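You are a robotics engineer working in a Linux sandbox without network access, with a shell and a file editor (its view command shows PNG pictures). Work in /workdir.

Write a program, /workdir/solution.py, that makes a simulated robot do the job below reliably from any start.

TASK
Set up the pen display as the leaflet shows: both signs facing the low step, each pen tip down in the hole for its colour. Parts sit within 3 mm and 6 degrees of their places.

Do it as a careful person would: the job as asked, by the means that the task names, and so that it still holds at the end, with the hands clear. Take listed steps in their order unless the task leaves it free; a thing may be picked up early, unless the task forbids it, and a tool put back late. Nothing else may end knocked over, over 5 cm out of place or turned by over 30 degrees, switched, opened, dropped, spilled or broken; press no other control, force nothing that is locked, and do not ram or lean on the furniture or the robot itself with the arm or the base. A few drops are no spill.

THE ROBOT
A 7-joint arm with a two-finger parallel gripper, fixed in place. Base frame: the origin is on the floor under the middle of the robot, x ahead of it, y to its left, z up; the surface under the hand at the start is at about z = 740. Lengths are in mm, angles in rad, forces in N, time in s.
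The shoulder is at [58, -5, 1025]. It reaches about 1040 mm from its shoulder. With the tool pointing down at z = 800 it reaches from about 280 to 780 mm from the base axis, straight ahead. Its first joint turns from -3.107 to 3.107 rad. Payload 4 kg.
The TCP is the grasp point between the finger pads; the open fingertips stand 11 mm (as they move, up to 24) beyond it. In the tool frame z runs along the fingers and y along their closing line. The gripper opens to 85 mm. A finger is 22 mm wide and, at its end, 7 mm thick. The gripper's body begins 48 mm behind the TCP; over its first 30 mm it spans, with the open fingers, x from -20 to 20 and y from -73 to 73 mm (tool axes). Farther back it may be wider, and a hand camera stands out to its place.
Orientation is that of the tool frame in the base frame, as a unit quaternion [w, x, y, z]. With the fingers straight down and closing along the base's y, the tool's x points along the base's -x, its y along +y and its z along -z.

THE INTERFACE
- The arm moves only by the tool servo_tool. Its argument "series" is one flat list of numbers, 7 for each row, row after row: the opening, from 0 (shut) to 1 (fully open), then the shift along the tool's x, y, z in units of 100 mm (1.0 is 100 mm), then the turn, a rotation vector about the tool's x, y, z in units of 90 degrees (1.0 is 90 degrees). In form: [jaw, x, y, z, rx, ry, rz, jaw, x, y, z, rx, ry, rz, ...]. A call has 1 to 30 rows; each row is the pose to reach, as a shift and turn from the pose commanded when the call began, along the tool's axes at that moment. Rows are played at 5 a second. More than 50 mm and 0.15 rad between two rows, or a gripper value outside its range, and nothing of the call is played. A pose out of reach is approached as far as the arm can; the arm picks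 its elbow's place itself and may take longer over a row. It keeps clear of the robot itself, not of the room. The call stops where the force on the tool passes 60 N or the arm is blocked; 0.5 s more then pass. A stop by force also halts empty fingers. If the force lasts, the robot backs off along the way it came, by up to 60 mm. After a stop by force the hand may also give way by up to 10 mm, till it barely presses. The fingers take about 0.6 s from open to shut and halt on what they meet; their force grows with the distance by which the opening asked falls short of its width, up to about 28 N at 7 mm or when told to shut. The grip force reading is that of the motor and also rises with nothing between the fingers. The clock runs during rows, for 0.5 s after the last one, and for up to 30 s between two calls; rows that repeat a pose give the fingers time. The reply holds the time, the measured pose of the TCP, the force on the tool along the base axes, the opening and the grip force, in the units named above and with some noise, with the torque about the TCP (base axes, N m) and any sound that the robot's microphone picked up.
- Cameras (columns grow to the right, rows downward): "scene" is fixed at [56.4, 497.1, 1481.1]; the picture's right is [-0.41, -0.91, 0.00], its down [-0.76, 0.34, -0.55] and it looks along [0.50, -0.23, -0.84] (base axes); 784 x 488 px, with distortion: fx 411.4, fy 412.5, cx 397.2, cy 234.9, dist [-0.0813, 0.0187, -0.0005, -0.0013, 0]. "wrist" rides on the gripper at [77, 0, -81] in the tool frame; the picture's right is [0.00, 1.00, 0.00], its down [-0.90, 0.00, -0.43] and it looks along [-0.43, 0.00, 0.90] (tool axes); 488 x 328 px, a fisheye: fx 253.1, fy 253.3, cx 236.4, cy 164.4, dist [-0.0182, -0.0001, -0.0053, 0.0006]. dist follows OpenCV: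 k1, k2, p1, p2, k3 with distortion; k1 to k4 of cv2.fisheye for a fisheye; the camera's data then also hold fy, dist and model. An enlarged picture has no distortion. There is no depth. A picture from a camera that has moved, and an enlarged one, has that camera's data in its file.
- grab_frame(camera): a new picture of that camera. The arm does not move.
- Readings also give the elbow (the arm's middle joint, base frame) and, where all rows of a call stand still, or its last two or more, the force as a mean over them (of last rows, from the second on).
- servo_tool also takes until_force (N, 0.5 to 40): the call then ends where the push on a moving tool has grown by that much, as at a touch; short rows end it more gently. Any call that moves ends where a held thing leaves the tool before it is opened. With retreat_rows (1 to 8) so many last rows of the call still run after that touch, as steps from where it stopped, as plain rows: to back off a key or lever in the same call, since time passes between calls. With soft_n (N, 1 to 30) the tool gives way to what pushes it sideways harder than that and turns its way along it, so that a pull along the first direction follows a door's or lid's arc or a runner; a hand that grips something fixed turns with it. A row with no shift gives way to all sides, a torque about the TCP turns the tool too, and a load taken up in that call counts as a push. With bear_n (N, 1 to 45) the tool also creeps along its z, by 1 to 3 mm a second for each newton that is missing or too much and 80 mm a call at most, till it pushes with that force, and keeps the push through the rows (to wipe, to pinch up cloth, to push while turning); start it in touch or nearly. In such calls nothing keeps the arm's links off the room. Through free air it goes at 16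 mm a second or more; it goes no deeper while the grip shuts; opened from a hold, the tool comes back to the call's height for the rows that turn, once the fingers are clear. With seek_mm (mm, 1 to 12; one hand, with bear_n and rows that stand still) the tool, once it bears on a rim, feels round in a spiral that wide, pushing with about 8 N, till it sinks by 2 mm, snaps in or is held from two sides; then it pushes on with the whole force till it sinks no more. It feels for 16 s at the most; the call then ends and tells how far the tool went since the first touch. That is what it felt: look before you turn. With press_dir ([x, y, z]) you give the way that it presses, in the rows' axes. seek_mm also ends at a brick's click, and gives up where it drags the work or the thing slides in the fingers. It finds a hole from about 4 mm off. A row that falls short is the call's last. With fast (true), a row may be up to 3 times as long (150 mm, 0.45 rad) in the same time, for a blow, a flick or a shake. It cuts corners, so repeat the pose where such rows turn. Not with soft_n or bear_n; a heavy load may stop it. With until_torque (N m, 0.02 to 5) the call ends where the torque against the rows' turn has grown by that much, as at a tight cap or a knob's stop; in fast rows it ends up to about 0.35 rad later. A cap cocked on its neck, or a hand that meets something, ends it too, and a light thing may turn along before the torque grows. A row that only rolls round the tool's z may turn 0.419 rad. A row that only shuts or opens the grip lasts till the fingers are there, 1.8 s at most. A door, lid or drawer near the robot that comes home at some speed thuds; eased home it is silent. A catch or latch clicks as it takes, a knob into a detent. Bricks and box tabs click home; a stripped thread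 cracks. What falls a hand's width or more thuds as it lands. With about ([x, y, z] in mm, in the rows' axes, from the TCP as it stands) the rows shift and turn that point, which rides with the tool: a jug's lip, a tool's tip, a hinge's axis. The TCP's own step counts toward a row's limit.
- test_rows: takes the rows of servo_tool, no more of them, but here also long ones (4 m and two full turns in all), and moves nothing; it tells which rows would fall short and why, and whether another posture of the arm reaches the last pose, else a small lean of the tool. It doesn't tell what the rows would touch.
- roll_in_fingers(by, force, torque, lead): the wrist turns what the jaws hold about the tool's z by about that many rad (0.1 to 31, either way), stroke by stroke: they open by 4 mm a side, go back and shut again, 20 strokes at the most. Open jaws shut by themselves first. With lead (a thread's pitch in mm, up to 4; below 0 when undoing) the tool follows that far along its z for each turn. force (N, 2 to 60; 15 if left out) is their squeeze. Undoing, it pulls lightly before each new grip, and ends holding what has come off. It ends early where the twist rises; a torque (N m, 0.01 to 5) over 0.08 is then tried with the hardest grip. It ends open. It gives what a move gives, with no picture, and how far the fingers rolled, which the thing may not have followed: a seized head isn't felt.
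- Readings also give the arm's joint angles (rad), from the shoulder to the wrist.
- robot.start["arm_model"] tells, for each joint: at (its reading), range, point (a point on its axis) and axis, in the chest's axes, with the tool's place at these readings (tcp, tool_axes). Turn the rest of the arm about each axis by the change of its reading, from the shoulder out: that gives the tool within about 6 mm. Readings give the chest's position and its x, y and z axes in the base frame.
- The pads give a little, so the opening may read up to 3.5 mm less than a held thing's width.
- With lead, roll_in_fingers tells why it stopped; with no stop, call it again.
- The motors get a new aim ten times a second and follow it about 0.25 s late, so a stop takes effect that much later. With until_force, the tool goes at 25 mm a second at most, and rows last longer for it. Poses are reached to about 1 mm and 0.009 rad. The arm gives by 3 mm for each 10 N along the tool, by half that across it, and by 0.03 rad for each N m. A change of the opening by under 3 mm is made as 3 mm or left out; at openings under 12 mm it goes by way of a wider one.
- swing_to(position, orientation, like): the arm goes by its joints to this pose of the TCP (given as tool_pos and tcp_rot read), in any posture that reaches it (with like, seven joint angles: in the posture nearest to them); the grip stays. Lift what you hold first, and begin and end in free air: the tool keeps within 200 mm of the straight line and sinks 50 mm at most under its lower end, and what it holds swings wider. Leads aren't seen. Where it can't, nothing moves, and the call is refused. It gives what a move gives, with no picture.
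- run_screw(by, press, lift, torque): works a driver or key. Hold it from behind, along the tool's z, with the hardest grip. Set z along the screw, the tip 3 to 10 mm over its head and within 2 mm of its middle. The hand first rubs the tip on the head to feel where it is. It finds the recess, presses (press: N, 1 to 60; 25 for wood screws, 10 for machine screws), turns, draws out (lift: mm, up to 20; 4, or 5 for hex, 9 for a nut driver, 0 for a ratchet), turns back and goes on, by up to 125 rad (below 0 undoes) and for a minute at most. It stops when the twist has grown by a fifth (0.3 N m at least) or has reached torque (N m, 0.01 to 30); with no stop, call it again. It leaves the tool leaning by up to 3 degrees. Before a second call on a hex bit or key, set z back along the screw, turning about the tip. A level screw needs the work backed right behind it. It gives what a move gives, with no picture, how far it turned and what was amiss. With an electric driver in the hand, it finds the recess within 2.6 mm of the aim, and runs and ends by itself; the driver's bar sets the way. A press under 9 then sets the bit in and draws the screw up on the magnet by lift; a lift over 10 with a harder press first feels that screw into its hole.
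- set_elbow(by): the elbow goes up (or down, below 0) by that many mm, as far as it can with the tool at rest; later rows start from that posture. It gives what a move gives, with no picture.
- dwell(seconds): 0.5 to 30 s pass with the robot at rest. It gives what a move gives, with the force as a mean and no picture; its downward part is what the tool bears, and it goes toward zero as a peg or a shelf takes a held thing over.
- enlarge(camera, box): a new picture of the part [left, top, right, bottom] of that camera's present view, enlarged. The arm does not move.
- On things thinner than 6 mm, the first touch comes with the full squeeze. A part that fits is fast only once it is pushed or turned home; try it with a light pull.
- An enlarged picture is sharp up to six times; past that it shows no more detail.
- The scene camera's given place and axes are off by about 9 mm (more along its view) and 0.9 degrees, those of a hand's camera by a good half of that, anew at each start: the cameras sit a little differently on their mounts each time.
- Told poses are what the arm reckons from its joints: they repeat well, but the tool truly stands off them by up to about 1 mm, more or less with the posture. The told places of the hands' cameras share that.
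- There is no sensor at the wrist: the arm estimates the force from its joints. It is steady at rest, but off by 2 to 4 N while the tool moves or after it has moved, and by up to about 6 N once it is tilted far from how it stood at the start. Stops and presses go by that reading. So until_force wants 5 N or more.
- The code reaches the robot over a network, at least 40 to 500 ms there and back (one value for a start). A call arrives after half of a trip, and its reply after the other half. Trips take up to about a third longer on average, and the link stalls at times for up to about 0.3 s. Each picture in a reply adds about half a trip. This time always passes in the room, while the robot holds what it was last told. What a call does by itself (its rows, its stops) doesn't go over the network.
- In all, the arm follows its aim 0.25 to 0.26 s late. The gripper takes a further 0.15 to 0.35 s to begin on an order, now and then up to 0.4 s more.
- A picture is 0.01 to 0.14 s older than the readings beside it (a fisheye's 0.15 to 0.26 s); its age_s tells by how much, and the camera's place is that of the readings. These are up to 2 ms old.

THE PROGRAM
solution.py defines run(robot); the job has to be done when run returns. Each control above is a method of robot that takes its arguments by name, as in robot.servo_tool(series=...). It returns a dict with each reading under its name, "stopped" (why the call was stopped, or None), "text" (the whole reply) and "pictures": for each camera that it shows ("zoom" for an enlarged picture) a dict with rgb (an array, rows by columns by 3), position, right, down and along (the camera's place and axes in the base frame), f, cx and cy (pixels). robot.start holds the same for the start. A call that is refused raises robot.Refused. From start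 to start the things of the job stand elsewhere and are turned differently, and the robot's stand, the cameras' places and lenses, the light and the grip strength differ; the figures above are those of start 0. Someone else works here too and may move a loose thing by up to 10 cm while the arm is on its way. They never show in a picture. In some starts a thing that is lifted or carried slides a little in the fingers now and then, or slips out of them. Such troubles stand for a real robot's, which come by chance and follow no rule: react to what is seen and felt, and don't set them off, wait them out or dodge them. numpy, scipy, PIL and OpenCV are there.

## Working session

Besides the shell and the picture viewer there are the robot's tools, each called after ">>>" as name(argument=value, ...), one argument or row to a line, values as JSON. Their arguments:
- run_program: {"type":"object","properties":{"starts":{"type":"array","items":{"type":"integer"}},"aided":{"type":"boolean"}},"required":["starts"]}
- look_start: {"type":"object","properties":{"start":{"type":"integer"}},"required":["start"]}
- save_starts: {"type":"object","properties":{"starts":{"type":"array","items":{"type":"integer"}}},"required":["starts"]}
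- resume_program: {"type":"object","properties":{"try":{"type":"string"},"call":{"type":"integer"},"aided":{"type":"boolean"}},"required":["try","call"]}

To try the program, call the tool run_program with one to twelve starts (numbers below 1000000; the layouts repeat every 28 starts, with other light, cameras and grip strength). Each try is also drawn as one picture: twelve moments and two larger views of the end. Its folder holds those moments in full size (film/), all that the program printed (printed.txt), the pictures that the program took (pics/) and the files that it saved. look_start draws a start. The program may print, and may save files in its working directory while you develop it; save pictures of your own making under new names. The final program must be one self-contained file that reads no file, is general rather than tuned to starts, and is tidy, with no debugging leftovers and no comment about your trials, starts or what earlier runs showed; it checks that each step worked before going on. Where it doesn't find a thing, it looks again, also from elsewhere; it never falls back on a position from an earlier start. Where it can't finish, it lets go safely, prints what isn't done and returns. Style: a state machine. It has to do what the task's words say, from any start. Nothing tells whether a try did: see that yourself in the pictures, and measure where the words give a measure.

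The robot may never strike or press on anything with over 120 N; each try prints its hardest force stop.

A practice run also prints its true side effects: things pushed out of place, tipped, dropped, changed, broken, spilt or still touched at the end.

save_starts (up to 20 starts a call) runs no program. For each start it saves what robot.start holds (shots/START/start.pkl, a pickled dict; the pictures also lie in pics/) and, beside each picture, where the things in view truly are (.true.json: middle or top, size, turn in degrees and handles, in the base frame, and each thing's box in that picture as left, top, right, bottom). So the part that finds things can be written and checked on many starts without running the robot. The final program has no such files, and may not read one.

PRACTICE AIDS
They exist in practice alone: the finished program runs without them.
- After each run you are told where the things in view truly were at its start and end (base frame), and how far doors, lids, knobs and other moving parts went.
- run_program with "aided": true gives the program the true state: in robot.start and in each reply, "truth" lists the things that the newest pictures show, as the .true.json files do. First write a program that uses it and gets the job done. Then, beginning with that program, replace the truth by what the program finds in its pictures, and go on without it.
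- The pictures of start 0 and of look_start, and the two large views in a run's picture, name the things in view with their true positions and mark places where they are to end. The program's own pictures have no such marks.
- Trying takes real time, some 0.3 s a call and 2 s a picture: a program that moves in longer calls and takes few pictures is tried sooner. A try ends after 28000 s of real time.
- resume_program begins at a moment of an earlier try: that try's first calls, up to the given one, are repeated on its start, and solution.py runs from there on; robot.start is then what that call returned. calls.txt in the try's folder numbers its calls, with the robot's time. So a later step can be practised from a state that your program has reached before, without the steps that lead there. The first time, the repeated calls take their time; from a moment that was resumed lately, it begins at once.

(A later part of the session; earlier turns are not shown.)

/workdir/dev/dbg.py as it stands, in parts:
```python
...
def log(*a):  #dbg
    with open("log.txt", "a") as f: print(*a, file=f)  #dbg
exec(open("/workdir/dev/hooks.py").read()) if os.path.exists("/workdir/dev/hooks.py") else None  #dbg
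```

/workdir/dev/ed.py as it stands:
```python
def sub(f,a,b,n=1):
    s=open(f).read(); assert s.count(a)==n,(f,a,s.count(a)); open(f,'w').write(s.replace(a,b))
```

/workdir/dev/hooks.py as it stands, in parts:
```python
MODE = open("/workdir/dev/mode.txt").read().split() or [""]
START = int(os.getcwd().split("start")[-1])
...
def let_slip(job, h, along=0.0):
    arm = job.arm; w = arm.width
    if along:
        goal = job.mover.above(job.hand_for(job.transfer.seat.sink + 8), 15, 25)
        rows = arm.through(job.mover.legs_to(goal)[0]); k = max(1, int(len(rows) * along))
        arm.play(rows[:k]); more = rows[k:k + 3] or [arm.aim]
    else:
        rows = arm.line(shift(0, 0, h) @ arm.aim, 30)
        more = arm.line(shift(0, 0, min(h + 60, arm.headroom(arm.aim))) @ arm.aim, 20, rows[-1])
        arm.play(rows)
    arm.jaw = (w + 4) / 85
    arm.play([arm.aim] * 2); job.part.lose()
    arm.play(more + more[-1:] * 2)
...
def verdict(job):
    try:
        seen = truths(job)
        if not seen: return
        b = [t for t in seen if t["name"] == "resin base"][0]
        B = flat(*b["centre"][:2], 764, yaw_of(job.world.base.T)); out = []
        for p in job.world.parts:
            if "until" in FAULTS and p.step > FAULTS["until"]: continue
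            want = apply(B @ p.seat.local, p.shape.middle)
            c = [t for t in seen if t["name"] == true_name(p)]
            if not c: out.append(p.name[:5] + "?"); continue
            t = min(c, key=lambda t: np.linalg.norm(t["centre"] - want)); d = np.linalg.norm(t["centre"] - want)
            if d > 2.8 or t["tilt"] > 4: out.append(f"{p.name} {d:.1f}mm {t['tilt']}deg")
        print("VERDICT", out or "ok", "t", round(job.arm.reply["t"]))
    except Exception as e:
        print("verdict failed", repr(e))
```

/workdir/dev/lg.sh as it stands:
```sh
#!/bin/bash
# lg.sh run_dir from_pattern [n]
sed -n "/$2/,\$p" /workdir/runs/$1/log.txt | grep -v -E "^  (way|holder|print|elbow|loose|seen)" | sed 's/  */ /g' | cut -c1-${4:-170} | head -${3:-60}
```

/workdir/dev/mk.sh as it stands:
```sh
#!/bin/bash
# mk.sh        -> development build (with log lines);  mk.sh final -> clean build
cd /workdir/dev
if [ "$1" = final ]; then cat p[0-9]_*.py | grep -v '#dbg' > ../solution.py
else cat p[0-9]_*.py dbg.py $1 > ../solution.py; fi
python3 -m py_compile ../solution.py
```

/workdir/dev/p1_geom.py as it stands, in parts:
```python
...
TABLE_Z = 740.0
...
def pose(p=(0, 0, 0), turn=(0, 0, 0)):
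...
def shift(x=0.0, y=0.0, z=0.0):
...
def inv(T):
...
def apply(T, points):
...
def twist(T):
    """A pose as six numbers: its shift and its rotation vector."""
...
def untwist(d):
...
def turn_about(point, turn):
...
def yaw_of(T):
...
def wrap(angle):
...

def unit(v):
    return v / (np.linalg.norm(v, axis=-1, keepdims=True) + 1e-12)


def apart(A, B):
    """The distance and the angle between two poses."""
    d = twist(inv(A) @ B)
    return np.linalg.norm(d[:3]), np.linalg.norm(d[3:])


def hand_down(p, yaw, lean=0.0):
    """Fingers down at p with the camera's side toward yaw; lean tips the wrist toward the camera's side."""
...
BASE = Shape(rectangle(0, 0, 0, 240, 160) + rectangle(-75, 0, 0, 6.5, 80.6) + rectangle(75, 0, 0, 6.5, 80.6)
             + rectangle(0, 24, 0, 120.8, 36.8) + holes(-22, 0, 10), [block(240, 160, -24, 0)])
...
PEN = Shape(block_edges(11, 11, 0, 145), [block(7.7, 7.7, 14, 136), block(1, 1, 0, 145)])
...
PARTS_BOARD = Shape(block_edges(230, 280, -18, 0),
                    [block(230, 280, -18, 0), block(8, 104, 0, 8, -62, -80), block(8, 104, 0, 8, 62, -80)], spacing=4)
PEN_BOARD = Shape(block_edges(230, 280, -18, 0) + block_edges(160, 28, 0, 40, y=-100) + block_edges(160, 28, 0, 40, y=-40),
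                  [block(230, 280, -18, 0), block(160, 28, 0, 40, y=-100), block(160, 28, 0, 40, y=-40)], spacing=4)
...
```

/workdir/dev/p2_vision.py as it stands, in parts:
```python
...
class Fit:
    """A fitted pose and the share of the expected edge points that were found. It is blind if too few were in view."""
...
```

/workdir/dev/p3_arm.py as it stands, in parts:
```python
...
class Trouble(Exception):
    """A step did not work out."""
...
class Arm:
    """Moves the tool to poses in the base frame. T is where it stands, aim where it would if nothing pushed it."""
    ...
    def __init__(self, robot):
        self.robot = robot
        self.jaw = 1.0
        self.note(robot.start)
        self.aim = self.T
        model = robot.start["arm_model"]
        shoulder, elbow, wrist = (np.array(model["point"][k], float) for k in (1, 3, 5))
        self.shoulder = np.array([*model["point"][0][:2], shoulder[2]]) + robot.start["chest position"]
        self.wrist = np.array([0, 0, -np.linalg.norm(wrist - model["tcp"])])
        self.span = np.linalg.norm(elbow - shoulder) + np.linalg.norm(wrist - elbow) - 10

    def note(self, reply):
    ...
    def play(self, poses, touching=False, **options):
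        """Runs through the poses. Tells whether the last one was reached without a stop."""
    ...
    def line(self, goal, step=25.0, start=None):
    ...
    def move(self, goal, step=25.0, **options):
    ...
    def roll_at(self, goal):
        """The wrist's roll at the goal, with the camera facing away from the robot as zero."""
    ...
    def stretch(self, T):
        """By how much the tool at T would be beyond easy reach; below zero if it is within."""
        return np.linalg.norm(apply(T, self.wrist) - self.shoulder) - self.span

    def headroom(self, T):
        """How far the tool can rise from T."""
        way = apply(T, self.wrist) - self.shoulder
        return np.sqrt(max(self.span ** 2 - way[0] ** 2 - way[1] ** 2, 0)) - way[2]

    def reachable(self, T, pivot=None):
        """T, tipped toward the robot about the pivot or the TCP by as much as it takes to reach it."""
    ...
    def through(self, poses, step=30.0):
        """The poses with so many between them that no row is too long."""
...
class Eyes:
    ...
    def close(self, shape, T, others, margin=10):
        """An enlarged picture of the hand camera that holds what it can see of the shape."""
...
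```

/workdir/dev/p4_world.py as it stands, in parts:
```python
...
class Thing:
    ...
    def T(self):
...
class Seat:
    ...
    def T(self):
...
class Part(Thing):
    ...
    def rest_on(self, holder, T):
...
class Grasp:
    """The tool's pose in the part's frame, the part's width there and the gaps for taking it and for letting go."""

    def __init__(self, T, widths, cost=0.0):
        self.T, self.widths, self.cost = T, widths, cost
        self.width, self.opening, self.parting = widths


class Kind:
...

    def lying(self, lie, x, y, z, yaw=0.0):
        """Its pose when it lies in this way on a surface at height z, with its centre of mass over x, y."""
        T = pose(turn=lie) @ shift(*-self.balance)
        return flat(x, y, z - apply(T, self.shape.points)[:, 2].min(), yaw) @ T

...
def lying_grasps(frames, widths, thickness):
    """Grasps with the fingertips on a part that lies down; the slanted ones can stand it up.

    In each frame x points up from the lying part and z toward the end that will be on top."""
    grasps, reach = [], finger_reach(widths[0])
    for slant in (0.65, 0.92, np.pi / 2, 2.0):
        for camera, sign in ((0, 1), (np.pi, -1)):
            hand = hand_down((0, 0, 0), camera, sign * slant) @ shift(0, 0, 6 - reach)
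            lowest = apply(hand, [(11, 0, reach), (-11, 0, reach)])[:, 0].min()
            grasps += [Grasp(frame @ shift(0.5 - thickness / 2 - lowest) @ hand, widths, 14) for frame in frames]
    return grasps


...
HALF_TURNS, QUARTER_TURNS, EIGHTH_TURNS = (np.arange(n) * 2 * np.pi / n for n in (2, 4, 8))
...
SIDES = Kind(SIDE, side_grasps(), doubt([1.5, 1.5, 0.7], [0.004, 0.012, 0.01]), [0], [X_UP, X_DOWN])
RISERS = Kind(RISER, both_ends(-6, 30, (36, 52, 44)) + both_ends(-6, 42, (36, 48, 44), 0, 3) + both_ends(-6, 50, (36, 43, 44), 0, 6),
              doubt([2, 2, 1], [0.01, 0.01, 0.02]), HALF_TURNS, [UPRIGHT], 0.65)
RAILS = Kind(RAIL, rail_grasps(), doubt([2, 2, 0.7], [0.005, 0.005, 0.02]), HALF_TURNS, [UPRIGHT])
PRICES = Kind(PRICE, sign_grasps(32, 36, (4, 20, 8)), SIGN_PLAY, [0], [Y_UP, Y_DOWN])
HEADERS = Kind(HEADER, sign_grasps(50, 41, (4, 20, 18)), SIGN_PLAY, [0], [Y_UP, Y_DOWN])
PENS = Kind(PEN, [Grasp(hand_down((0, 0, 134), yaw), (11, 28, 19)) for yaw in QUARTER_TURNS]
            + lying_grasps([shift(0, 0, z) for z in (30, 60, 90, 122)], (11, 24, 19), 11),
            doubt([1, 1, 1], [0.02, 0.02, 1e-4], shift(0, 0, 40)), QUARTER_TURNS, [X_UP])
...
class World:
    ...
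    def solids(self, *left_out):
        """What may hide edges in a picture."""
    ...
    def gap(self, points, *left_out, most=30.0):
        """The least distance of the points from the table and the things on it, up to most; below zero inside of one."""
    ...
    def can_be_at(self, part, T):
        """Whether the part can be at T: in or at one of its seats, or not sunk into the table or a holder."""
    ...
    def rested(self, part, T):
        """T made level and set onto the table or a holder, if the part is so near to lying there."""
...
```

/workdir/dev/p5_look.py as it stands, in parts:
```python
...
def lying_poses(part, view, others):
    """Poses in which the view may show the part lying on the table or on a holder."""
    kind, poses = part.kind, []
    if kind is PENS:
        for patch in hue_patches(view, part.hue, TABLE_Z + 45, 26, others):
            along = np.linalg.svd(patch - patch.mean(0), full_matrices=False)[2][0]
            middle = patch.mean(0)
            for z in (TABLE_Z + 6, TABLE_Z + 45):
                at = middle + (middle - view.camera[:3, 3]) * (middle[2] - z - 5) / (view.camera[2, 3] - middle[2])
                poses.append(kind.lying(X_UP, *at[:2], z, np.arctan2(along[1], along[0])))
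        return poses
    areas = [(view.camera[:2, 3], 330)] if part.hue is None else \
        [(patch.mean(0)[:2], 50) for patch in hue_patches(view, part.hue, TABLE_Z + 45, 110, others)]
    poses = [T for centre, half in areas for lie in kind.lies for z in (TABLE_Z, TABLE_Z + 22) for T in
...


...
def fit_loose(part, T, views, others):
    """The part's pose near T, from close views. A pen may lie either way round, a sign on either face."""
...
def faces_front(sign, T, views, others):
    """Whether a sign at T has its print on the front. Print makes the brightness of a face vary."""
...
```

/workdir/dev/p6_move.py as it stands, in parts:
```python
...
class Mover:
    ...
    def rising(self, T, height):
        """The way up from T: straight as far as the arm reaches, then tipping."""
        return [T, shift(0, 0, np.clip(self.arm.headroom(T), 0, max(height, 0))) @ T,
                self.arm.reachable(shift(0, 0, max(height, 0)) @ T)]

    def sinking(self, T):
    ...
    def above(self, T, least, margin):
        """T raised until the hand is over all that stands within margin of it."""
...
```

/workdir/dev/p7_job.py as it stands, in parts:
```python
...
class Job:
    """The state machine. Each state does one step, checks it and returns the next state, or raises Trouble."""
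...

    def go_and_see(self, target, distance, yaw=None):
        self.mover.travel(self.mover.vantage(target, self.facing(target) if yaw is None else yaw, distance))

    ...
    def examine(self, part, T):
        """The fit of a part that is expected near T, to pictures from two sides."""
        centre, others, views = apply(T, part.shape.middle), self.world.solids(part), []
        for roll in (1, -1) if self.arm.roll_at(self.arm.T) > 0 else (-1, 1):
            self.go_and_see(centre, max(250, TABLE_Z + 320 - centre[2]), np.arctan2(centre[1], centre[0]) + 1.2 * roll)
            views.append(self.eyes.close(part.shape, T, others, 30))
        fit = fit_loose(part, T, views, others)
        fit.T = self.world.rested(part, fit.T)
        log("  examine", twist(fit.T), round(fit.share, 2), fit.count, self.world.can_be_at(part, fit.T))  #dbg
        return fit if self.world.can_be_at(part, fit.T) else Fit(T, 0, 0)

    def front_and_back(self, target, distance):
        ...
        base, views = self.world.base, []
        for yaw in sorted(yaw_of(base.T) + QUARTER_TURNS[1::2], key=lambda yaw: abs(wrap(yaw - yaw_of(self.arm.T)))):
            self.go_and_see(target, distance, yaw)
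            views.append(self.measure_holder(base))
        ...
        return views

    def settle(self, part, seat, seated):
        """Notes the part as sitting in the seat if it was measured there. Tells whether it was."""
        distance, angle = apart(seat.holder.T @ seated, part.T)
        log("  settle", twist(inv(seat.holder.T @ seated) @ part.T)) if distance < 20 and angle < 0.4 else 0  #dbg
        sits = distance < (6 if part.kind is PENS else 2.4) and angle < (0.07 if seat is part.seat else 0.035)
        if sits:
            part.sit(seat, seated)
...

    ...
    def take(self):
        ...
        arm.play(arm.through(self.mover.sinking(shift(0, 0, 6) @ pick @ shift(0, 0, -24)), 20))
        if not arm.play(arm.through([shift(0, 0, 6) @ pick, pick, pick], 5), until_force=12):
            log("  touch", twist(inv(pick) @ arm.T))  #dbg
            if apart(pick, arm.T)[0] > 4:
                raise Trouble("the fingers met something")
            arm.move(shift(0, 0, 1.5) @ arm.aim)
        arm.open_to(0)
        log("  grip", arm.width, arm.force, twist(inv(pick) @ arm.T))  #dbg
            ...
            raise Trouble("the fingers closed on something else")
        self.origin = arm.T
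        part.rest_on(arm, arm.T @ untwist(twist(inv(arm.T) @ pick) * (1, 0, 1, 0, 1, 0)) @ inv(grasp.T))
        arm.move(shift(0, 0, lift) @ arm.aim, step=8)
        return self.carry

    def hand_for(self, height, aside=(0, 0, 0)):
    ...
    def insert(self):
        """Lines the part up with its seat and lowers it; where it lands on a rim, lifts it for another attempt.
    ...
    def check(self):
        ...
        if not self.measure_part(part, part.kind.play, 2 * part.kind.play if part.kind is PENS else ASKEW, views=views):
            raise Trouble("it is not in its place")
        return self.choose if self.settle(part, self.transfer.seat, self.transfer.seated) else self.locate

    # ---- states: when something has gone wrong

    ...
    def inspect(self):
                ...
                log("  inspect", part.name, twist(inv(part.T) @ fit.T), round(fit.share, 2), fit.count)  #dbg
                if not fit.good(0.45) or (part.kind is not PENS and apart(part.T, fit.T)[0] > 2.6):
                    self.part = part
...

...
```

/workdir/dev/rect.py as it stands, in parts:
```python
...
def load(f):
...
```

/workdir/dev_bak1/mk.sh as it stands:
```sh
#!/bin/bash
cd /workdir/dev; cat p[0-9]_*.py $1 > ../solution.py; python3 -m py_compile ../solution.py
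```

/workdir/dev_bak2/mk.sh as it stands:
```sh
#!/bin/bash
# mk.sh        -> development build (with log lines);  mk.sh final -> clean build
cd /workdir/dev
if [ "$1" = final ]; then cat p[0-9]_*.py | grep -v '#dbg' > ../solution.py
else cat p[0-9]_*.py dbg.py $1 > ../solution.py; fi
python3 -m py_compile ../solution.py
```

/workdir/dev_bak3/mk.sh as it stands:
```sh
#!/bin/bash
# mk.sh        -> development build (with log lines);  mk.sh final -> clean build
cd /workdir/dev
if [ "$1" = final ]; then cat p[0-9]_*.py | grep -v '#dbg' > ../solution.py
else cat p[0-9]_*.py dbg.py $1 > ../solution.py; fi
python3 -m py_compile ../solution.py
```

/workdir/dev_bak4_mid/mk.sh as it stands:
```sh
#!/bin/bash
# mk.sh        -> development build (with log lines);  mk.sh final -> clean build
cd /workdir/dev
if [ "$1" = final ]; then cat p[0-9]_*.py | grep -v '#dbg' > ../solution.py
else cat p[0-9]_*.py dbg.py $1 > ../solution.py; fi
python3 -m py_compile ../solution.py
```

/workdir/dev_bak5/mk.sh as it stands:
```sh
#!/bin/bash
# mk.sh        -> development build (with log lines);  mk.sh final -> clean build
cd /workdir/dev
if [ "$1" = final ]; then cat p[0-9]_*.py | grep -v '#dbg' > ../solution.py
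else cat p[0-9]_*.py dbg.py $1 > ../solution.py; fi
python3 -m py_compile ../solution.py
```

```bash
cd /workdir/dev && cp -r ../dev ../dev_bak6 && python3 - <<'E'
from ed import sub
# --- wrist bend in the reach model
sub('p3_arm.py','''        self.span = np.linalg.norm(elbow - shoulder) + np.linalg.norm(wrist - elbow) - 10
''','''        self.links = np.linalg.norm(elbow - shoulder), np.linalg.norm(wrist - elbow)
        self.most_bend = model["range"][5][1] - 0.1
''')
sub('p3_arm.py','''        """By how much the tool at T would be beyond easy reach; below zero if it is within."""
        return np.linalg.norm(apply(T, self.wrist) - self.shoulder) - self.span

    def headroom(self, T):
        """How far the tool can rise from T."""
        way = apply(T, self.wrist) - self.shoulder
        return np.sqrt(max(self.span ** 2 - way[0] ** 2 - way[1] ** 2, 0)) - way[2]
''','''        """By how much the tool at T would be beyond the arm's easy reach or the wrist's bend; below zero if within."""
        (upper, fore), way = self.links, apply(T, self.wrist) - self.shoulder
        far = np.linalg.norm(way)
        slope = np.arcsin(way[2] / far) - np.arccos(min((far ** 2 + fore ** 2 - upper ** 2) / (2 * far * fore), 1))
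        bend = np.arccos(np.cos(slope) * unit(way[:2]) @ T[:2, 2] + np.sin(slope) * T[2, 2])
        return max(far - (upper + fore - 10), 600 * (bend - self.most_bend))

    def headroom(self, T, most):
        """How far the tool can rise from T, up to most."""
        return next((h - 2 for h in np.arange(2, most, 2) if self.stretch(shift(0, 0, h) @ T) > 0), most)
''')
sub('p6_move.py','''        return [T, shift(0, 0, np.clip(self.arm.headroom(T), 0, max(height, 0))) @ T,
                self.arm.reachable(shift(0, 0, max(height, 0)) @ T)]
''','''        height = max(height, 0)
        return [T, shift(0, 0, self.arm.headroom(T, height)) @ T, self.arm.reachable(shift(0, 0, height) @ T)]
''')
sub('hooks.py','min(h + 60, arm.headroom(arm.aim))','arm.headroom(arm.aim, h + 60)')
# --- shallow grasps feel for the surface
sub('p4_world.py','''    """The tool's pose in the part's frame, the part's width there and the gaps for taking it and for letting go."""

    def __init__(self, T, widths, cost=0.0):
        self.T, self.widths, self.cost = T, widths, cost
''','''    """The tool's pose in the part's frame, the part's width there and the gaps for taking it and for letting go.

    For a shallow grasp the fingertips must be right down on what the part lies on."""

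    def __init__(self, T, widths, cost=0.0, shallow=False):
        self.T, self.widths, self.cost, self.shallow = T, widths, cost, shallow
''')
sub('p4_world.py','for slant in (0.65, 0.92, np.pi / 2, 2.0):','for slant in (0.65, 0.92, np.pi / 2, 2.0, 2.25):')
sub('p4_world.py','@ hand, widths, 14) for frame in frames]','@ hand, widths, 14, thickness < 8)\n                       for frame in frames]')
sub('p7_job.py','''        if not arm.play(arm.through([shift(0, 0, 6) @ pick, pick, pick], 5), until_force=12):
            log("  touch", twist(inv(pick) @ arm.T))  #dbg
            if apart(pick, arm.T)[0] > 4:
                raise Trouble("the fingers met something")
            arm.move(shift(0, 0, 1.5) @ arm.aim)
''','''        deeper, step, force, relief = (5, 1.5, 6, 0) if grasp.shallow else (0, 5, 12, 1.5)
        way = arm.through([shift(0, 0, 6) @ pick], 5)
        if not arm.play(way + arm.line(shift(0, 0, -deeper) @ pick, step, way[-1]) + [shift(0, 0, -deeper) @ pick], until_force=force):
            log("  touch", arm.T[:3, 3] - pick[:3, 3], arm.force)  #dbg
            if arm.T[2, 3] - pick[2, 3] > 3.5:
                raise Trouble("the fingers met something")
            arm.move(shift(0, 0, relief) @ arm.aim)
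''')
sub('p7_job.py','''        self.origin = arm.T
        part.rest_on(arm, arm.T @ untwist(twist(inv(arm.T) @ pick) * (1, 0, 1, 0, 1, 0)) @ inv(grasp.T))
        arm.move(shift(0, 0, lift) @ arm.aim, step=8)
        return self.carry
''','''        self.origin, loose = arm.T, part.place is None
        part.rest_on(arm, arm.T @ untwist(twist(inv(arm.T) @ pick) * (1, 0, 1, 0, 1, 0)) @ inv(grasp.T))
        if loose:
            self.work_free()
        arm.move(shift(0, 0, max(lift, 13 * loose)) @ self.origin, step=8)
        log("  lifted", arm.force)  #dbg
        return self.carry

    def work_free(self):
        """Lifts a loose part a little. If it has jammed in a board, whose weight then shows, rocks it until it is out."""
        arm, raised = self.arm, shift(0, 0, 13) @ self.origin
        arm.move(raised, step=3)
        for turn in np.array([(0.12, 0, 0), (0, 0.1, 0), (0.2, 0, 0), (0, 0, 0.1)]):
            log("  rock?", arm.force)  #dbg
            if arm.force[2] < -3.6:
                arm.play(arm.through([raised @ pose(turn=turn), raised @ pose(turn=-turn), raised, raised, raised]))
''')
# --- views from both flanks
sub('p7_job.py','''        """The fit of a part that is expected near T, to pictures from two sides."""
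        centre, others, views = apply(T, part.shape.middle), self.world.solids(part), []
        for roll in (1, -1) if self.arm.roll_at(self.arm.T) > 0 else (-1, 1):
            self.go_and_see(centre, max(250, TABLE_Z + 320 - centre[2]), np.arctan2(centre[1], centre[0]) + 1.2 * roll)
            views.append(self.eyes.close(part.shape, T, others, 30))
        fit = fit_loose(part, T, views, others)
        fit.T = self.world.rested(part, fit.T)
        log("  examine", twist(fit.T), round(fit.share, 2), fit.count, self.world.can_be_at(part, fit.T))  #dbg
        return fit if self.world.can_be_at(part, fit.T) else Fit(T, 0, 0)
''','''        """The fit of a part that is expected near T, to pictures from both of its long sides."""
        world, centre, views = self.world, apply(T, part.shape.middle), []
        others, along = world.solids(part), main_direction(apply(T, part.kind.points))
        for yaw in self.flanks(along):
            self.go_and_see(centre, max(250, TABLE_Z + 320 - centre[2]), yaw)
            views.append(self.eyes.close(part.shape, T, others, 50 if part.kind is PENS else 30))
        fit = fit_loose(part, T, views, others)
        fit.T = world.rested(part, fit.T)
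        supported = world.gap(apply(fit.T, part.kind.points), part) < 8
        log("  examine", twist(fit.T), round(fit.share, 2), fit.count, world.can_be_at(part, fit.T), supported)  #dbg
        return fit if supported and world.can_be_at(part, fit.T) else Fit(T, 0, 0)
''')
sub('p7_job.py','''        for yaw in sorted(yaw_of(base.T) + QUARTER_TURNS[1::2], key=lambda yaw: abs(wrap(yaw - yaw_of(self.arm.T)))):
''','''        for yaw in self.flanks(yaw_of(base.T)):
''')
sub('p7_job.py','''    def go_and_see(self''','''    def flanks(self, heading):
        """The two yaws across a heading, the nearer one first."""
        return sorted(heading + QUARTER_TURNS[1::2], key=lambda yaw: abs(wrap(yaw - yaw_of(self.arm.T))))

    def go_and_see(self''')
sub('p1_geom.py','''def apart(A, B):''','''def main_direction(points):
    """The heading along which the points spread most, seen from above."""
    along = np.linalg.svd(points[:, :2] - points[:, :2].mean(0), full_matrices=False)[2][0]
    return np.arctan2(along[1], along[0])


def apart(A, B):''')
sub('p5_look.py','''            along = np.linalg.svd(patch - patch.mean(0), full_matrices=False)[2][0]
''','')
sub('p5_look.py','np.arctan2(along[1], along[0])','main_direction(patch)')
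# --- settle / check / inspect
sub('p7_job.py','''        distance, angle = apart(seat.holder.T @ seated, part.T)
        log("  settle", twist(inv(seat.holder.T @ seated) @ part.T)) if distance < 20 and angle < 0.4 else 0  #dbg
        sits = distance < (6 if part.kind is PENS else 2.4) and angle < (0.07 if seat is part.seat else 0.035)
''','''        miss, angle = part.kind.miss(seat.holder.T @ seated, part.T)
        log("  settle", twist(inv(seat.holder.T @ seated) @ part.T), round(miss, 2)) if miss < 5 and angle < 0.4 else 0  #dbg
        sits = miss < 1 and angle < (0.07 if seat is part.seat else 0.035)
''')
sub('p4_world.py','''    def lying(self, lie''','''    def miss(self, A, B):
        """How far the part's middle is at B from where it is at A, as a share of what a seat allows, and the angle between."""
        step = inv(A) @ B
        way = apply(step, self.shape.middle) - self.shape.middle
        if self.shape is PEN:
            return np.linalg.norm(way / (6, 6, 12)), np.arccos(min(step[2, 2], 1))
        return np.linalg.norm(way) / 2.6, apart(A, B)[1]

    def lying(self, lie''')
sub('p7_job.py','(part.kind is not PENS and apart(part.T, fit.T)[0] > 2.6)','(part.kind is not PENS and part.kind.miss(part.T, fit.T)[0] > 1.3)')
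sub('p7_job.py','''            raise Trouble("it is not in its place")
''','''            raise Trouble("it is not in its place")
        if views and not faces_front(part.shape, part.T, views, self.world.solids(part)):
            return self.locate
''')
E
cat >> hooks.py <<'E'

# ---- saving and restoring the job's state, for resume_program
def _shared(job):
    objs = [job.robot, job.arm, job.eyes, job.mover]
    for k in (SIDES, RISERS, RAILS, PRICES, HEADERS, PENS): objs += [k, k.shape] + k.grasps
    return objs + [BASE, PEN_BOARD, PARTS_BOARD]
def save_state(job, state):
    ids = {id(o): k for k, o in enumerate(_shared(job))}
    classes = {c: c.__name__ for c in (World, Holder, Part, Seat, Transfer, Grasp)}
    class P(pickle.Pickler):
        def persistent_id(self, o):
            if isinstance(o, type) and o in classes: return classes[o]
            return ids.get(id(o))
    d = {k: getattr(job, k) for k in ("world", "part", "transfer", "origin", "attempts", "troubles", "surveyed")}
    os.makedirs("states", exist_ok=True)
    with open(f"states/{job.arm.reply['t']:07.1f}_{state.__name__}.pkl", "wb") as f:
        P(f).dump((d, job.eyes.mount, job.eyes.told_mount, job.arm.jaw, job.arm.aim, state.__name__))
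def load_state(job, file):
    objs = _shared(job)
    class U(pickle.Unpickler):
        def persistent_load(self, k): return globals()[k] if isinstance(k, str) else objs[k]
    d, job.eyes.mount, job.eyes.told_mount, job.arm.jaw, job.arm.aim, name = U(open(file, "rb")).load()
    job.__dict__.update(d); job.mover.world = job.world
    return getattr(job, name)
def resume(job):
    if job.robot.start["t"] > 0.5: return load_state(job, open("/workdir/dev/resume.txt").read().strip())
_hook = hook
def hook(job, state):
    if state.__name__ in ("choose", "survey", "search", "locate", "take", "insert"): save_state(job, state)
    return _hook(job, state)
E
python3 - <<'E'
import sys; sys.path.insert(0,'/workdir/dev')
from ed import sub
sub('/workdir/dev/hooks.py','''            if d > 2.8 or t["tilt"] > 4:''','''            if p in job.world.signs and abs(wrap(np.radians(t["yaw"] - b["yaw"]))) > 0.2: out.append(p.name + " BACKWARDS")
            if d > (3.3 if p.kind is PENS else 2.8) or t["tilt"] > 4:''')
E
grep -n "Eyes" -A6 p3_arm.py | head -12; grep -h "travel miss" ../runs/026_*/log.txt | sed 's/  */ /g' | cut -c1-260 | head -3; ls ../runs/028_start101/pics | head
```

```text
141:class Eyes:
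142-    """Takes pictures and keeps the hand camera's true place on the hand."""
143-
144-    def __init__(self, robot, arm):
145-        self.robot, self.arm = robot, arm
146-        first = robot.start["pictures"]["wrist"]
147-        self.told_mount = inv(arm.T) @ camera_pose(first)
 travel miss 38.56267204694241 0.09894783927453588 None [ 0.353 0.995 0.192 0.527 -0.049 2.046 -1.089]
 travel miss 37.35075676714904 0.08484102796937669 None [ 0.342 1.002 0.134 0.522 -0.007 2.054 -1.1 ]
 travel miss 71.5729105514259 0.628718963889405 None [ 0.11 0.862 -0.253 0.532 -0.038 2.051 -0.658]
235_scene.json
235_scene.png
236_wrist.json
236_wrist.png
```

```bash
cd /workdir/dev && cat >> hooks.py <<'E'
def run(robot):
    if robot.start["t"] > 0.5 and "wrist" not in robot.start.get("pictures", {}):
        robot.start["pictures"] = robot.grab_frame(camera="wrist")["pictures"]
    Job(robot).run()
E
cat > t.py <<'E'
from off import *
class R: pass
r=R(); r.start=pickle.load(open('/workdir/shots/0/start.pkl','rb')); A=Arm(r); m=r.start['arm_model']
def fk(q):
    T=np.eye(4)
    for k in range(7): T=T@turn_about(m['point'][k],np.array(m['axis'][k])*(q[k]-m['at'][k]))
    E=np.eye(4); E[:3,:3]=np.array(m['tool_axes']).T; E[:3,3]=m['tcp']
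    return shift(0,0,1024.7)@T@E
for q in ([0.353,0.995,0.192,0.527,-0.049,2.046,-1.089],[0.11,0.862,-0.253,0.532,-0.038,2.051,-0.658],m['at']):
    T=fk(q); A.most_bend=0; print(T[:3,3],T[:3,2],A.stretch(T)/600,q[5], np.linalg.norm(apply(T,A.wrist)-A.shoulder)-sum(A.links)+10)
A.most_bend=1.94
for z in (800,900,1000,1100):
    print(z,[ (r_,round(A.stretch(hand_down((r_,0,z),0)))) for r_ in (400,600,700,750,780)])
E
python3 t.py; (time python3 plan_test.py 0 5 9 23) 2>&1 | cut -c1-300
```

```text
[581.673 141.474 988.445] [-0.368 -0.199 -0.908] 2.0458459191118425 2.046 -14.510501962881335
[ 572.576  149.122 1070.998] [-0.332  0.129 -0.935] 2.058255143133649 2.051 -16.142561504881314
[ 410.7  135.5 1013.8] [ 0.001  0.001 -1.   ] 1.1988443990966051 1.22871 -245.41795609992909
800 [(400, -375), (600, -179), (700, -80), (750, -30), (780, 0)]
900 [(400, -338), (600, -155), (700, -59), (750, -11), (780, 18)]
1000 [(400, -282), (600, -115), (700, -25), (750, 21), (780, 49)]
1100 [(400, -212), (600, -62), (700, 103), (750, 84), (780, 91)]
/workdir/dev/plan_test.py:14: RuntimeWarning: invalid value encountered in arccos
  lean=max(np.arccos(-T[2,2]) for T in p)
core:576: RuntimeWarning: invalid value encountered in arccos
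0 6 []
5 6 []
9 7 []
23 6 []

real	0m25.036s
user	0m25.110s
sys	0m0.087s
```

```bash
cd /workdir/dev && cat p[0-9]_*.py | sed -n 576p; python3 - <<'E'
from ed import sub
sub('p3_arm.py','''np.arccos(min((far ** 2 + fore ** 2 - upper ** 2) / (2 * far * fore), 1))''','''angle_of((far ** 2 + fore ** 2 - upper ** 2) / (2 * far * fore))''')
sub('p3_arm.py','bend = np.arccos(','bend = angle_of(')
sub('p4_world.py','np.arccos(min(step[2, 2], 1))','angle_of(step[2, 2])')
sub('p1_geom.py','''def unit(v):''','''def angle_of(cosine):
    return np.arccos(min(max(cosine, -1.0), 1.0))


def unit(v):''')
sub('plan_test.py','lean=max(np.arccos(-T[2,2]) for T in p)','lean=max(angle_of(-T[2,2]) for T in p)')
E
nproc; (for g in "0 1 2 3 4 5 6" "7 8 9 10 11 12 13" "14 15 16 17 18 19 20" "21 22 23 24 25 26 27"; do python3 plan_test.py $g & done; wait) 2>&1 | sort -n | cut -c1-260
```

```text
        slope = np.arcsin(way[2] / far) - np.arccos(min((far ** 2 + fore ** 2 - upper ** 2) / (2 * far * fore), 1))
2
0 14 []
1 13 ['left side base g[0.0, -22.0, 42.0] lean 0.00 c5.8', 'header sign pen board g[4.0, 0.0, 46.0] lean 0.60 c6.9']
2 17 ['right side base g[0.0, 16.0, 72.0] lean 0.52 c2.4']
3 14 []
4 17 []
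5 14 []
6 18 []
7 15 []
8 15 []
9 17 []
10 18 []
11 19 []
12 15 []
13 11 ['header sign base g[4.0, 0.0, 44.0] lean 0.40 c5.3']
14 14 []
15 15 []
16 12 []
17 16 []
18 14 []
19 17 []
20 16 []
21 14 []
22 18 []
23 16 []
24 14 []
25 16 []
26 17 []
27 13 []
```

```bash
cd /workdir/dev && ./mk.sh
```

```text
(no output)
```

>>> run_program(
  starts=[23,101,105],
  aided=true,
)

```text
start 23: the program ran to its end; ended at 685 s after 334 calls; force stops 0; side effects: none; picture: runs/029_start23/film.png
truly, at the start (base frame, mm): resin base middle [432.0, 329.0, 752.0], turned -132.0 degrees; stepped side middle [238.0, 635.0, 846.0], turned -47.0 degrees; stepped side middle [289.0, 580.0, 846.0], turned -47.0 degrees; riser block middle [382.0, 514.0, 777.0], turned 143.0 degrees; pen rail middle [168.0, 469.0, 770.0], turned -47.0 degrees; pen rail middle [210.0, 507.0, 770.0], turned -47.0 degrees; header sign middle [740.0, 261.0, 775.0], turned -49.0 degrees; price sign middle [691.0, 218.0, 766.0], turned -49.0 degrees; green click pen middle [624.0, 81.0, 830.0], turned -49.0 degrees; blue click pen middle [630.0, 166.0, 830.0], turned -49.0 degrees; purple click pen middle [546.0, 169.0, 830.0], turned -49.0 degrees; red click pen middle [671.0, 118.0, 830.0], turned -49.0 degrees; gold click pen middle [590.0, 211.0, 830.0], turned -49.0 degrees; pink click pen middle [585.0, 126.0, 830.0], turned -49.0 degrees; pen and sign board middle [661.0, 192.0, 769.0], turned -49.0 degrees
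truly, at the end (base frame, mm): resin base middle [432.0, 329.0, 752.0], turned -132.0 degrees; stepped side middle [382.0, 273.0, 852.0], turned -132.0 degrees; stepped side middle [483.0, 384.0, 852.0], turned -132.0 degrees; riser block middle [450.0, 314.0, 777.0], turned 48.0 degrees; pen rail middle [416.0, 344.0, 816.0], turned -132.0 degrees; pen rail middle [450.0, 313.0, 848.0], turned -132.0 degrees; header sign middle [474.0, 290.0, 953.0], turned -132.0 degrees; price sign middle [393.0, 366.0, 784.0], turned -132.0 degrees; green click pen middle [479.0, 343.0, 862.0], turned 48.0 degrees; blue click pen middle [450.0, 312.0, 862.0], turned 48.0 degrees; purple click pen middle [424.0, 283.0, 862.0], turned 47.0 degrees; red click pen middle [445.0, 374.0, 830.0], turned 47.0 degrees; gold click pen middle [416.0, 342.0, 830.0], turned 47.0 degrees; pink click pen middle [390.0, 312.0, 830.0], turned 47.0 degrees; pen and sign board middle [661.0, 192.0, 769.0], turned -49.0 degrees
carry high rail: the fingers are empty
The pen display is set up.
VERDICT ok t 685

start 101: the program ran to its end; ended at 1799 s after 876 calls; force stops 0; side effects: none; picture: runs/029_start101/film.png
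truly, at the start (base frame, mm): resin base middle [406.0, 406.0, 752.0], turned 142.0 degrees; stepped side middle [157.0, 691.0, 846.0], turned -70.0 degrees; stepped side middle [182.0, 620.0, 846.0], turned -70.0 degrees; riser block middle [194.0, 546.0, 777.0], turned -163.0 degrees; pen rail middle [27.0, 565.0, 770.0], turned -70.0 degrees; pen rail middle [81.0, 584.0, 770.0], turned -70.0 degrees; header sign middle [636.0, 240.0, 775.0], turned -45.0 degrees; price sign middle [590.0, 194.0, 766.0], turned -45.0 degrees; green click pen middle [533.0, 54.0, 830.0], turned -45.0 degrees; blue click pen middle [533.0, 138.0, 830.0], turned -45.0 degrees; purple click pen middle [449.0, 136.0, 830.0], turned -45.0 degrees; red click pen middle [576.0, 94.0, 830.0], turned -45.0 degrees; gold click pen middle [490.0, 181.0, 830.0], turned -45.0 degrees; pink click pen middle [490.0, 96.0, 830.0], turned -45.0 degrees; stand parts board middle [129.0, 601.0, 753.0], turned -70.0 degrees
truly, at the end (base frame, mm): resin base middle [406.0, 406.0, 752.0], turned 142.0 degrees; stepped side middle [346.0, 452.0, 852.0], turned 142.0 degrees; stepped side middle [464.0, 359.0, 852.0], turned 142.0 degrees; riser block middle [391.0, 388.0, 777.0], turned 142.0 degrees; pen rail middle [419.0, 423.0, 816.0], turned 142.0 degrees; pen rail middle [391.0, 387.0, 848.0], turned 142.0 degrees; header sign middle [370.0, 362.0, 953.0], turned 142.0 degrees; price sign middle [438.0, 449.0, 784.0], turned 142.0 degrees; green click pen middle [534.0, 313.0, 767.0], turned 142.0 degrees; blue click pen middle [393.0, 388.0, 862.0], turned -38.0 degrees; purple click pen middle [388.0, 442.0, 833.0], turned 21.0 degrees; red click pen middle [488.0, 520.0, 746.0],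 turned -107.0 degrees; gold click pen middle [421.0, 423.0, 830.0], turned -38.0 degrees; pink click pen middle [200.0, 632.0, 764.0], turned 119.0 degrees; stand parts board middle [162.0, 613.0, 753.0], turned -70.0 degrees
slip green pen: injected slip
slip purple pen: injected slip
approach red pen: the pen board is not where it was
slip gold pen: injected slip
check pink pen: it is not in its place
put_back pink pen: the fingers are empty
park pink pen: the fingers are empty
Not done: pink pen
VERDICT ['green pen 154.4mm 93deg', 'purple pen 50.6mm 18deg', 'red pen 152.1mm 90deg', 'pink pen 271.2mm 90deg'] t 1798

start 105: the program ran to its end; ended at 1206 s after 606 calls; force stops 0; side effects: none; picture: runs/029_start105/film.png
truly, at the start (base frame, mm): resin base middle [483.0, 320.0, 752.0], turned 33.0 degrees; stepped side middle [218.0, 581.0, 846.0], turned -48.0 degrees; stepped side middle [269.0, 526.0, 846.0], turned -48.0 degrees; riser block middle [367.0, 466.0, 777.0], turned 171.0 degrees; pen rail middle [147.0, 415.0, 770.0], turned -48.0 degrees; pen rail middle [190.0, 454.0, 770.0], turned -48.0 degrees; header sign middle [708.0, 169.0, 775.0], turned -50.0 degrees; price sign middle [658.0, 127.0, 766.0], turned -50.0 degrees; green click pen middle [589.0, -8.0, 830.0], turned -50.0 degrees; blue click pen middle [596.0, 76.0, 830.0], turned -50.0 degrees; purple click pen middle [512.0, 81.0, 830.0], turned -50.0 degrees; red click pen middle [636.0, 28.0, 830.0], turned -50.0 degrees; gold click pen middle [557.0, 122.0, 830.0], turned -50.0 degrees; pink click pen middle [550.0, 38.0, 830.0], turned -50.0 degrees; stand parts board middle [227.0, 488.0, 753.0], turned -48.0 degrees
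truly, at the end (base frame, mm): resin base middle [483.0, 320.0, 752.0], turned 33.0 degrees; stepped side middle [546.0, 362.0, 852.0], turned 33.0 degrees; stepped side middle [419.0, 281.0, 852.0], turned 33.0 degrees; riser block middle [470.0, 340.0, 777.0], turned -148.0 degrees; pen rail middle [495.0, 303.0, 816.0], turned -147.0 degrees; pen rail middle [470.0, 341.0, 848.0], turned -147.0 degrees; header sign middle [452.0, 369.0, 953.0], turned 33.0 degrees; price sign middle [512.0, 275.0, 784.0], turned 33.0 degrees; green click pen middle [436.0, 322.0, 862.0], turned -147.0 degrees; blue click pen middle [424.0, 417.0, 760.0], turned 10.0 degrees; purple click pen middle [503.0, 361.0, 862.0], turned -117.0 degrees; red click pen middle [463.0, 281.0, 830.0], turned -147.0 degrees; gold click pen middle [493.0, 303.0, 830.0], turned -148.0 degrees; pink click pen middle [530.0, 323.0, 830.0], turned 122.0 degrees; pen display leaflet middle [719.0, 444.0, 873.0], turned -46.0 degrees; pen and sign board middle [627.0, 101.0, 769.0], turned -50.0 degrees
slip blue pen: injected slip
carry purple pen: the fingers are empty
take purple pen: the fingers are empty
slip red pen: injected slip
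slip pink pen: injected slip
carry pink pen: the fingers are empty
The pen display is set up.
VERDICT ['blue pen 135.7mm 74deg'] t 1206
```

```bash
cd /workdir/dev && ./lg.sh 029_start105 "approach green pen" 135 200 | grep -v -E "grip|lifted|settle|choose"
```

```text
[410] approach green pen
 plan base [-40. 24. 25.5 0. 0. 3.142] grasp [ 0. 0. 134. 2.221 2.221 0. ] 0.2
 part [ 3.785 0.768 -0.345 0.014 -0.047 0. ] 0.8 83
[420] take green pen
[428] carry green pen
[438] insert green pen
 down [-0.119 0.491 2.494 0.001 -0. -0.001] [0.023 0.222 1. ]
[444] release green pen
[448] check green pen
 part [-0.01 0.466 0.858 0.024 0.005 -0. ] 0.91 75
[448] approach blue pen
 plan base [ 0. 24. 25.5 0. 0. 3.142] grasp [ 0. 0. 134. 2.221 2.221 0. ] 0.2
 part [-2.72 -0.267 0.203 0.008 -0.001 -0. ] 0.95 100
[455] take blue pen
[463] carry blue pen
TROUBLE injected slip 469.3 15.2 None
[469] recover blue pen
[473] survey blue pen
[484] search blue pen
 guesses [([512.9, 304.0, 731.8, -0.2, 0.3, -2.6], 0.7, 78), ([490.2, 286.0, 760.6, -0.4, 0.3, -2.5], 0.66, 82), ([531.1, 299.7, 800.6, 1.5, -1.2, 1.3], 0.64, 80)]
 examine [530.996 262.28 703.199 -0.224 -0.197 -2.524] 0.76 126 False True
 examine [540.183 270.003 894.334 0.91 -2.989 0.015] 0.65 144 False True
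 examine [567.692 138.728 766.653 -1.026 -1.281 -1.056] 0.92 230 True True
[520] approach blue pen
 plan pen board [ 60. -100. 0. -0. -0. -1.571] grasp [20.983 0. 71.076 2.815 0. -1.395] 14.7
 part [ 0.705 -0.81 -0.154 -0.003 -0.001 0. ] 0.98 87
[534] take blue pen
 rock? [-2.3 -0.5 0.4]
 rock? [-2.3 -0.5 0.4]
 rock? [-2.3 -0.5 0.4]
 rock? [-2.3 -0.5 0.4]
[543] carry blue pen
[558] insert blue pen
 felt 19.856930965586912 [-1. 1. 0.7] stopped in row 8: the force on
 down [-0.584 -0.175 19.857 -0.001 0.002 -0.001] [-1.409 -0.121 0.7 ]
[561] release blue pen
[565] locate blue pen
 examine [592.321 2.862 763.261 0.009 0.051 -2.442] 0.95 210 True True
[580] approach blue pen
 plan base [ 0. 24. 25.5 0. 0. 1.571] grasp [ 0. 0. 134. 0. 3.142 0. ] 0.2
 part [ 1.497 2.133 -0.299 0.011 -0.018 0. ] 0.89 98
[587] take blue pen
 rock? [0.7 0.2 0. ]
 rock? [0.7 0.2 0. ]
 rock? [0.7 0.2 0. ]
 rock? [0.7 0.2 0. ]
[596] carry blue pen
[606] insert blue pen
 felt 67.34984431468627 [ 0. -1.5 2.4] stopped in row 3: the force on
 down [-0.491 0.263 64.5 -0. 0.001 0.005] [-0.805 -1.265 2.4 ]
[609] insert blue pen
 felt 64.29269913318751 [-1.1 -1.4 1.2] stopped in row 3: the force on
 down [-0.294 -0.038 64.293 0.001 -0.001 -0.004] [-1.68 -0.591 1.2 ]
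[613] insert blue pen
 felt 64.33063343686035 [-0.6 -0.9 2.7] stopped in row 3: the force on
 down [ 0.267 3.065 64.331 0. 0.001 -0.001] [-0.989 -0.438 2.7 ]
[617] insert blue pen
 felt 64.48455956622581 [0.9 0. 2.5] stopped in row 3: the force on
 down [ 0.095 -4.069 64.486 -0.005 -0.002 0.001] [ 0.76 -0.483 2.5 ]
[621] insert blue pen
 down [ 3.411 0.738 2.331 0.004 -0.006 0.003] [-1.092 4.248 2.4 ]
[629] release blue pen
[633] check blue pen
 part [-0.871 1.786 -0.824 0.022 0.011 -0. ] 0.77 62
[633] approach purple pen
 plan base [40. 24. 25.5 0. 0. 3.142] grasp [ 0. 0. 134. 2.221 2.221 0. ] 0.2
 part [ 0.787 -2.665 1.204 0.006 -0.031 0. ] 0.84 89
[640] take purple pen
[648] carry purple pen
TROUBLE the fingers are empty 651.1 0.0 stopped in row 14: the held thing left the tool; the commanded pose is now the measured one
[651] recover purple pen
[655] survey purple pen
[667] search purple pen
 guesses [([613.5, 269.1, 749.1, 0.4, -1.2, 0.6], 0.59, 74), ([616.3, 268.3, 741.3, 0.5, -1.4, 0.5], 0.58, 72), ([519.7, 197.7, 761.1, -0.1, -0.2, -1.5], 0.53, 66)]
 examine [487.264 176.006 784.484 -2.149 -0.707 -1.621] 0.83 209 True True
[680] approach purple pen
 plan parts board [ 0. 128.5 5.5 1.209 -1.209 1.209] grasp [19.282 -0. 90. -0. -1.571 -0. ] 29.5
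 part [-0.609 4.071 -1.228 0.025 0.006 0. ] 0.81 101
[688] take purple pen
TROUBLE the fingers are empty 693.6 0.0 None
[694] recover purple pen
[701] survey purple pen
[713] locate purple pen
 examine [483.185 169.79 745.5 -1.818 -0.66 -1.818] 0.98 244 True True
[728] approach purple pen
 plan parts board [ 0. 128.5 5.5 1.209 -1.209 1.209] grasp [21.657 -0. 82.392 -0. -1.142 -0. ] 29.5
 part [ 1.144 -0.005 -0.29 -0.001 -0.004 -0. ] 1.04 130
[735] take purple pen
 rock? [-0.2 -1.3 0.8]
 rock? [-0.2 -1.3 0.8]
 rock? [-0.2 -1.3 0.8]
 rock? [-0.2 -1.3 0.8]
[744] carry purple pen
[760] insert purple pen
 down [ 0.217 -0.391 -0.188 -0. -0.001 -0. ] [ 1.929 -1.743 4.8 ]
[763] release purple pen
[767] locate purple pen
 examine [321.25 577.435 762.555 0.575 -1.493 0.575] 0.95 239 True True
[778] approach purple pen
 plan base [40. 24. 25.5 -0. -0. -1.571] grasp [ 18.452 0. 104.554 2.977 0. -1.003] 14.9
 part [ 0.537 0.549 -0.439 0.011 -0.002 -0. ] 1.06 91
[791] take purple pen
 rock? [-0.6 0.1 0.4]
 rock? [-0.6 0.1 0.4]
 rock? [-0.6 0.1 0.4]
 rock? [-0.6 0.1 0.4]
```

```bash
cd /workdir/dev && grep -E "inspect" ../runs/029_start105/log.txt ../runs/029_start101/log.txt | sed 's/  */ /g' | cut -c20-150; python3 sheet.py 029_start105 3 587 609 621 633 1195 1203
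```

```text
5/log.txt:[1188] inspect 
5/log.txt: inspect price sign [-0.139 0.278 0.246 -0.003 -0.001 0.001] 0.83 320
5/log.txt: inspect header sign [ 0.239 -0.181 1.209 0.003 -0.001 -0.001] 0.88 424
5/log.txt: inspect green pen [ 6.971 3.956 4.02 0.052 -0.072 -0. ] 0.84 143
5/log.txt: inspect blue pen [ 2.737 -4.141 0.732 -0.023 0.063 -0. ] 0.53 87
5/log.txt: inspect purple pen [-0.245 -0.023 3.151 0.024 0.034 -0. ] 0.85 144
5/log.txt: inspect red pen [-1.452 -2.515 4.838 -0.041 -0.013 0. ] 0.9 155
5/log.txt: inspect gold pen [ 2.35 -1.885 3.216 0.018 0.002 -0. ] 0.82 140
5/log.txt: inspect pink pen [0.868 1.441 3.971 0.005 0.025 0. ] 0.86 145
```

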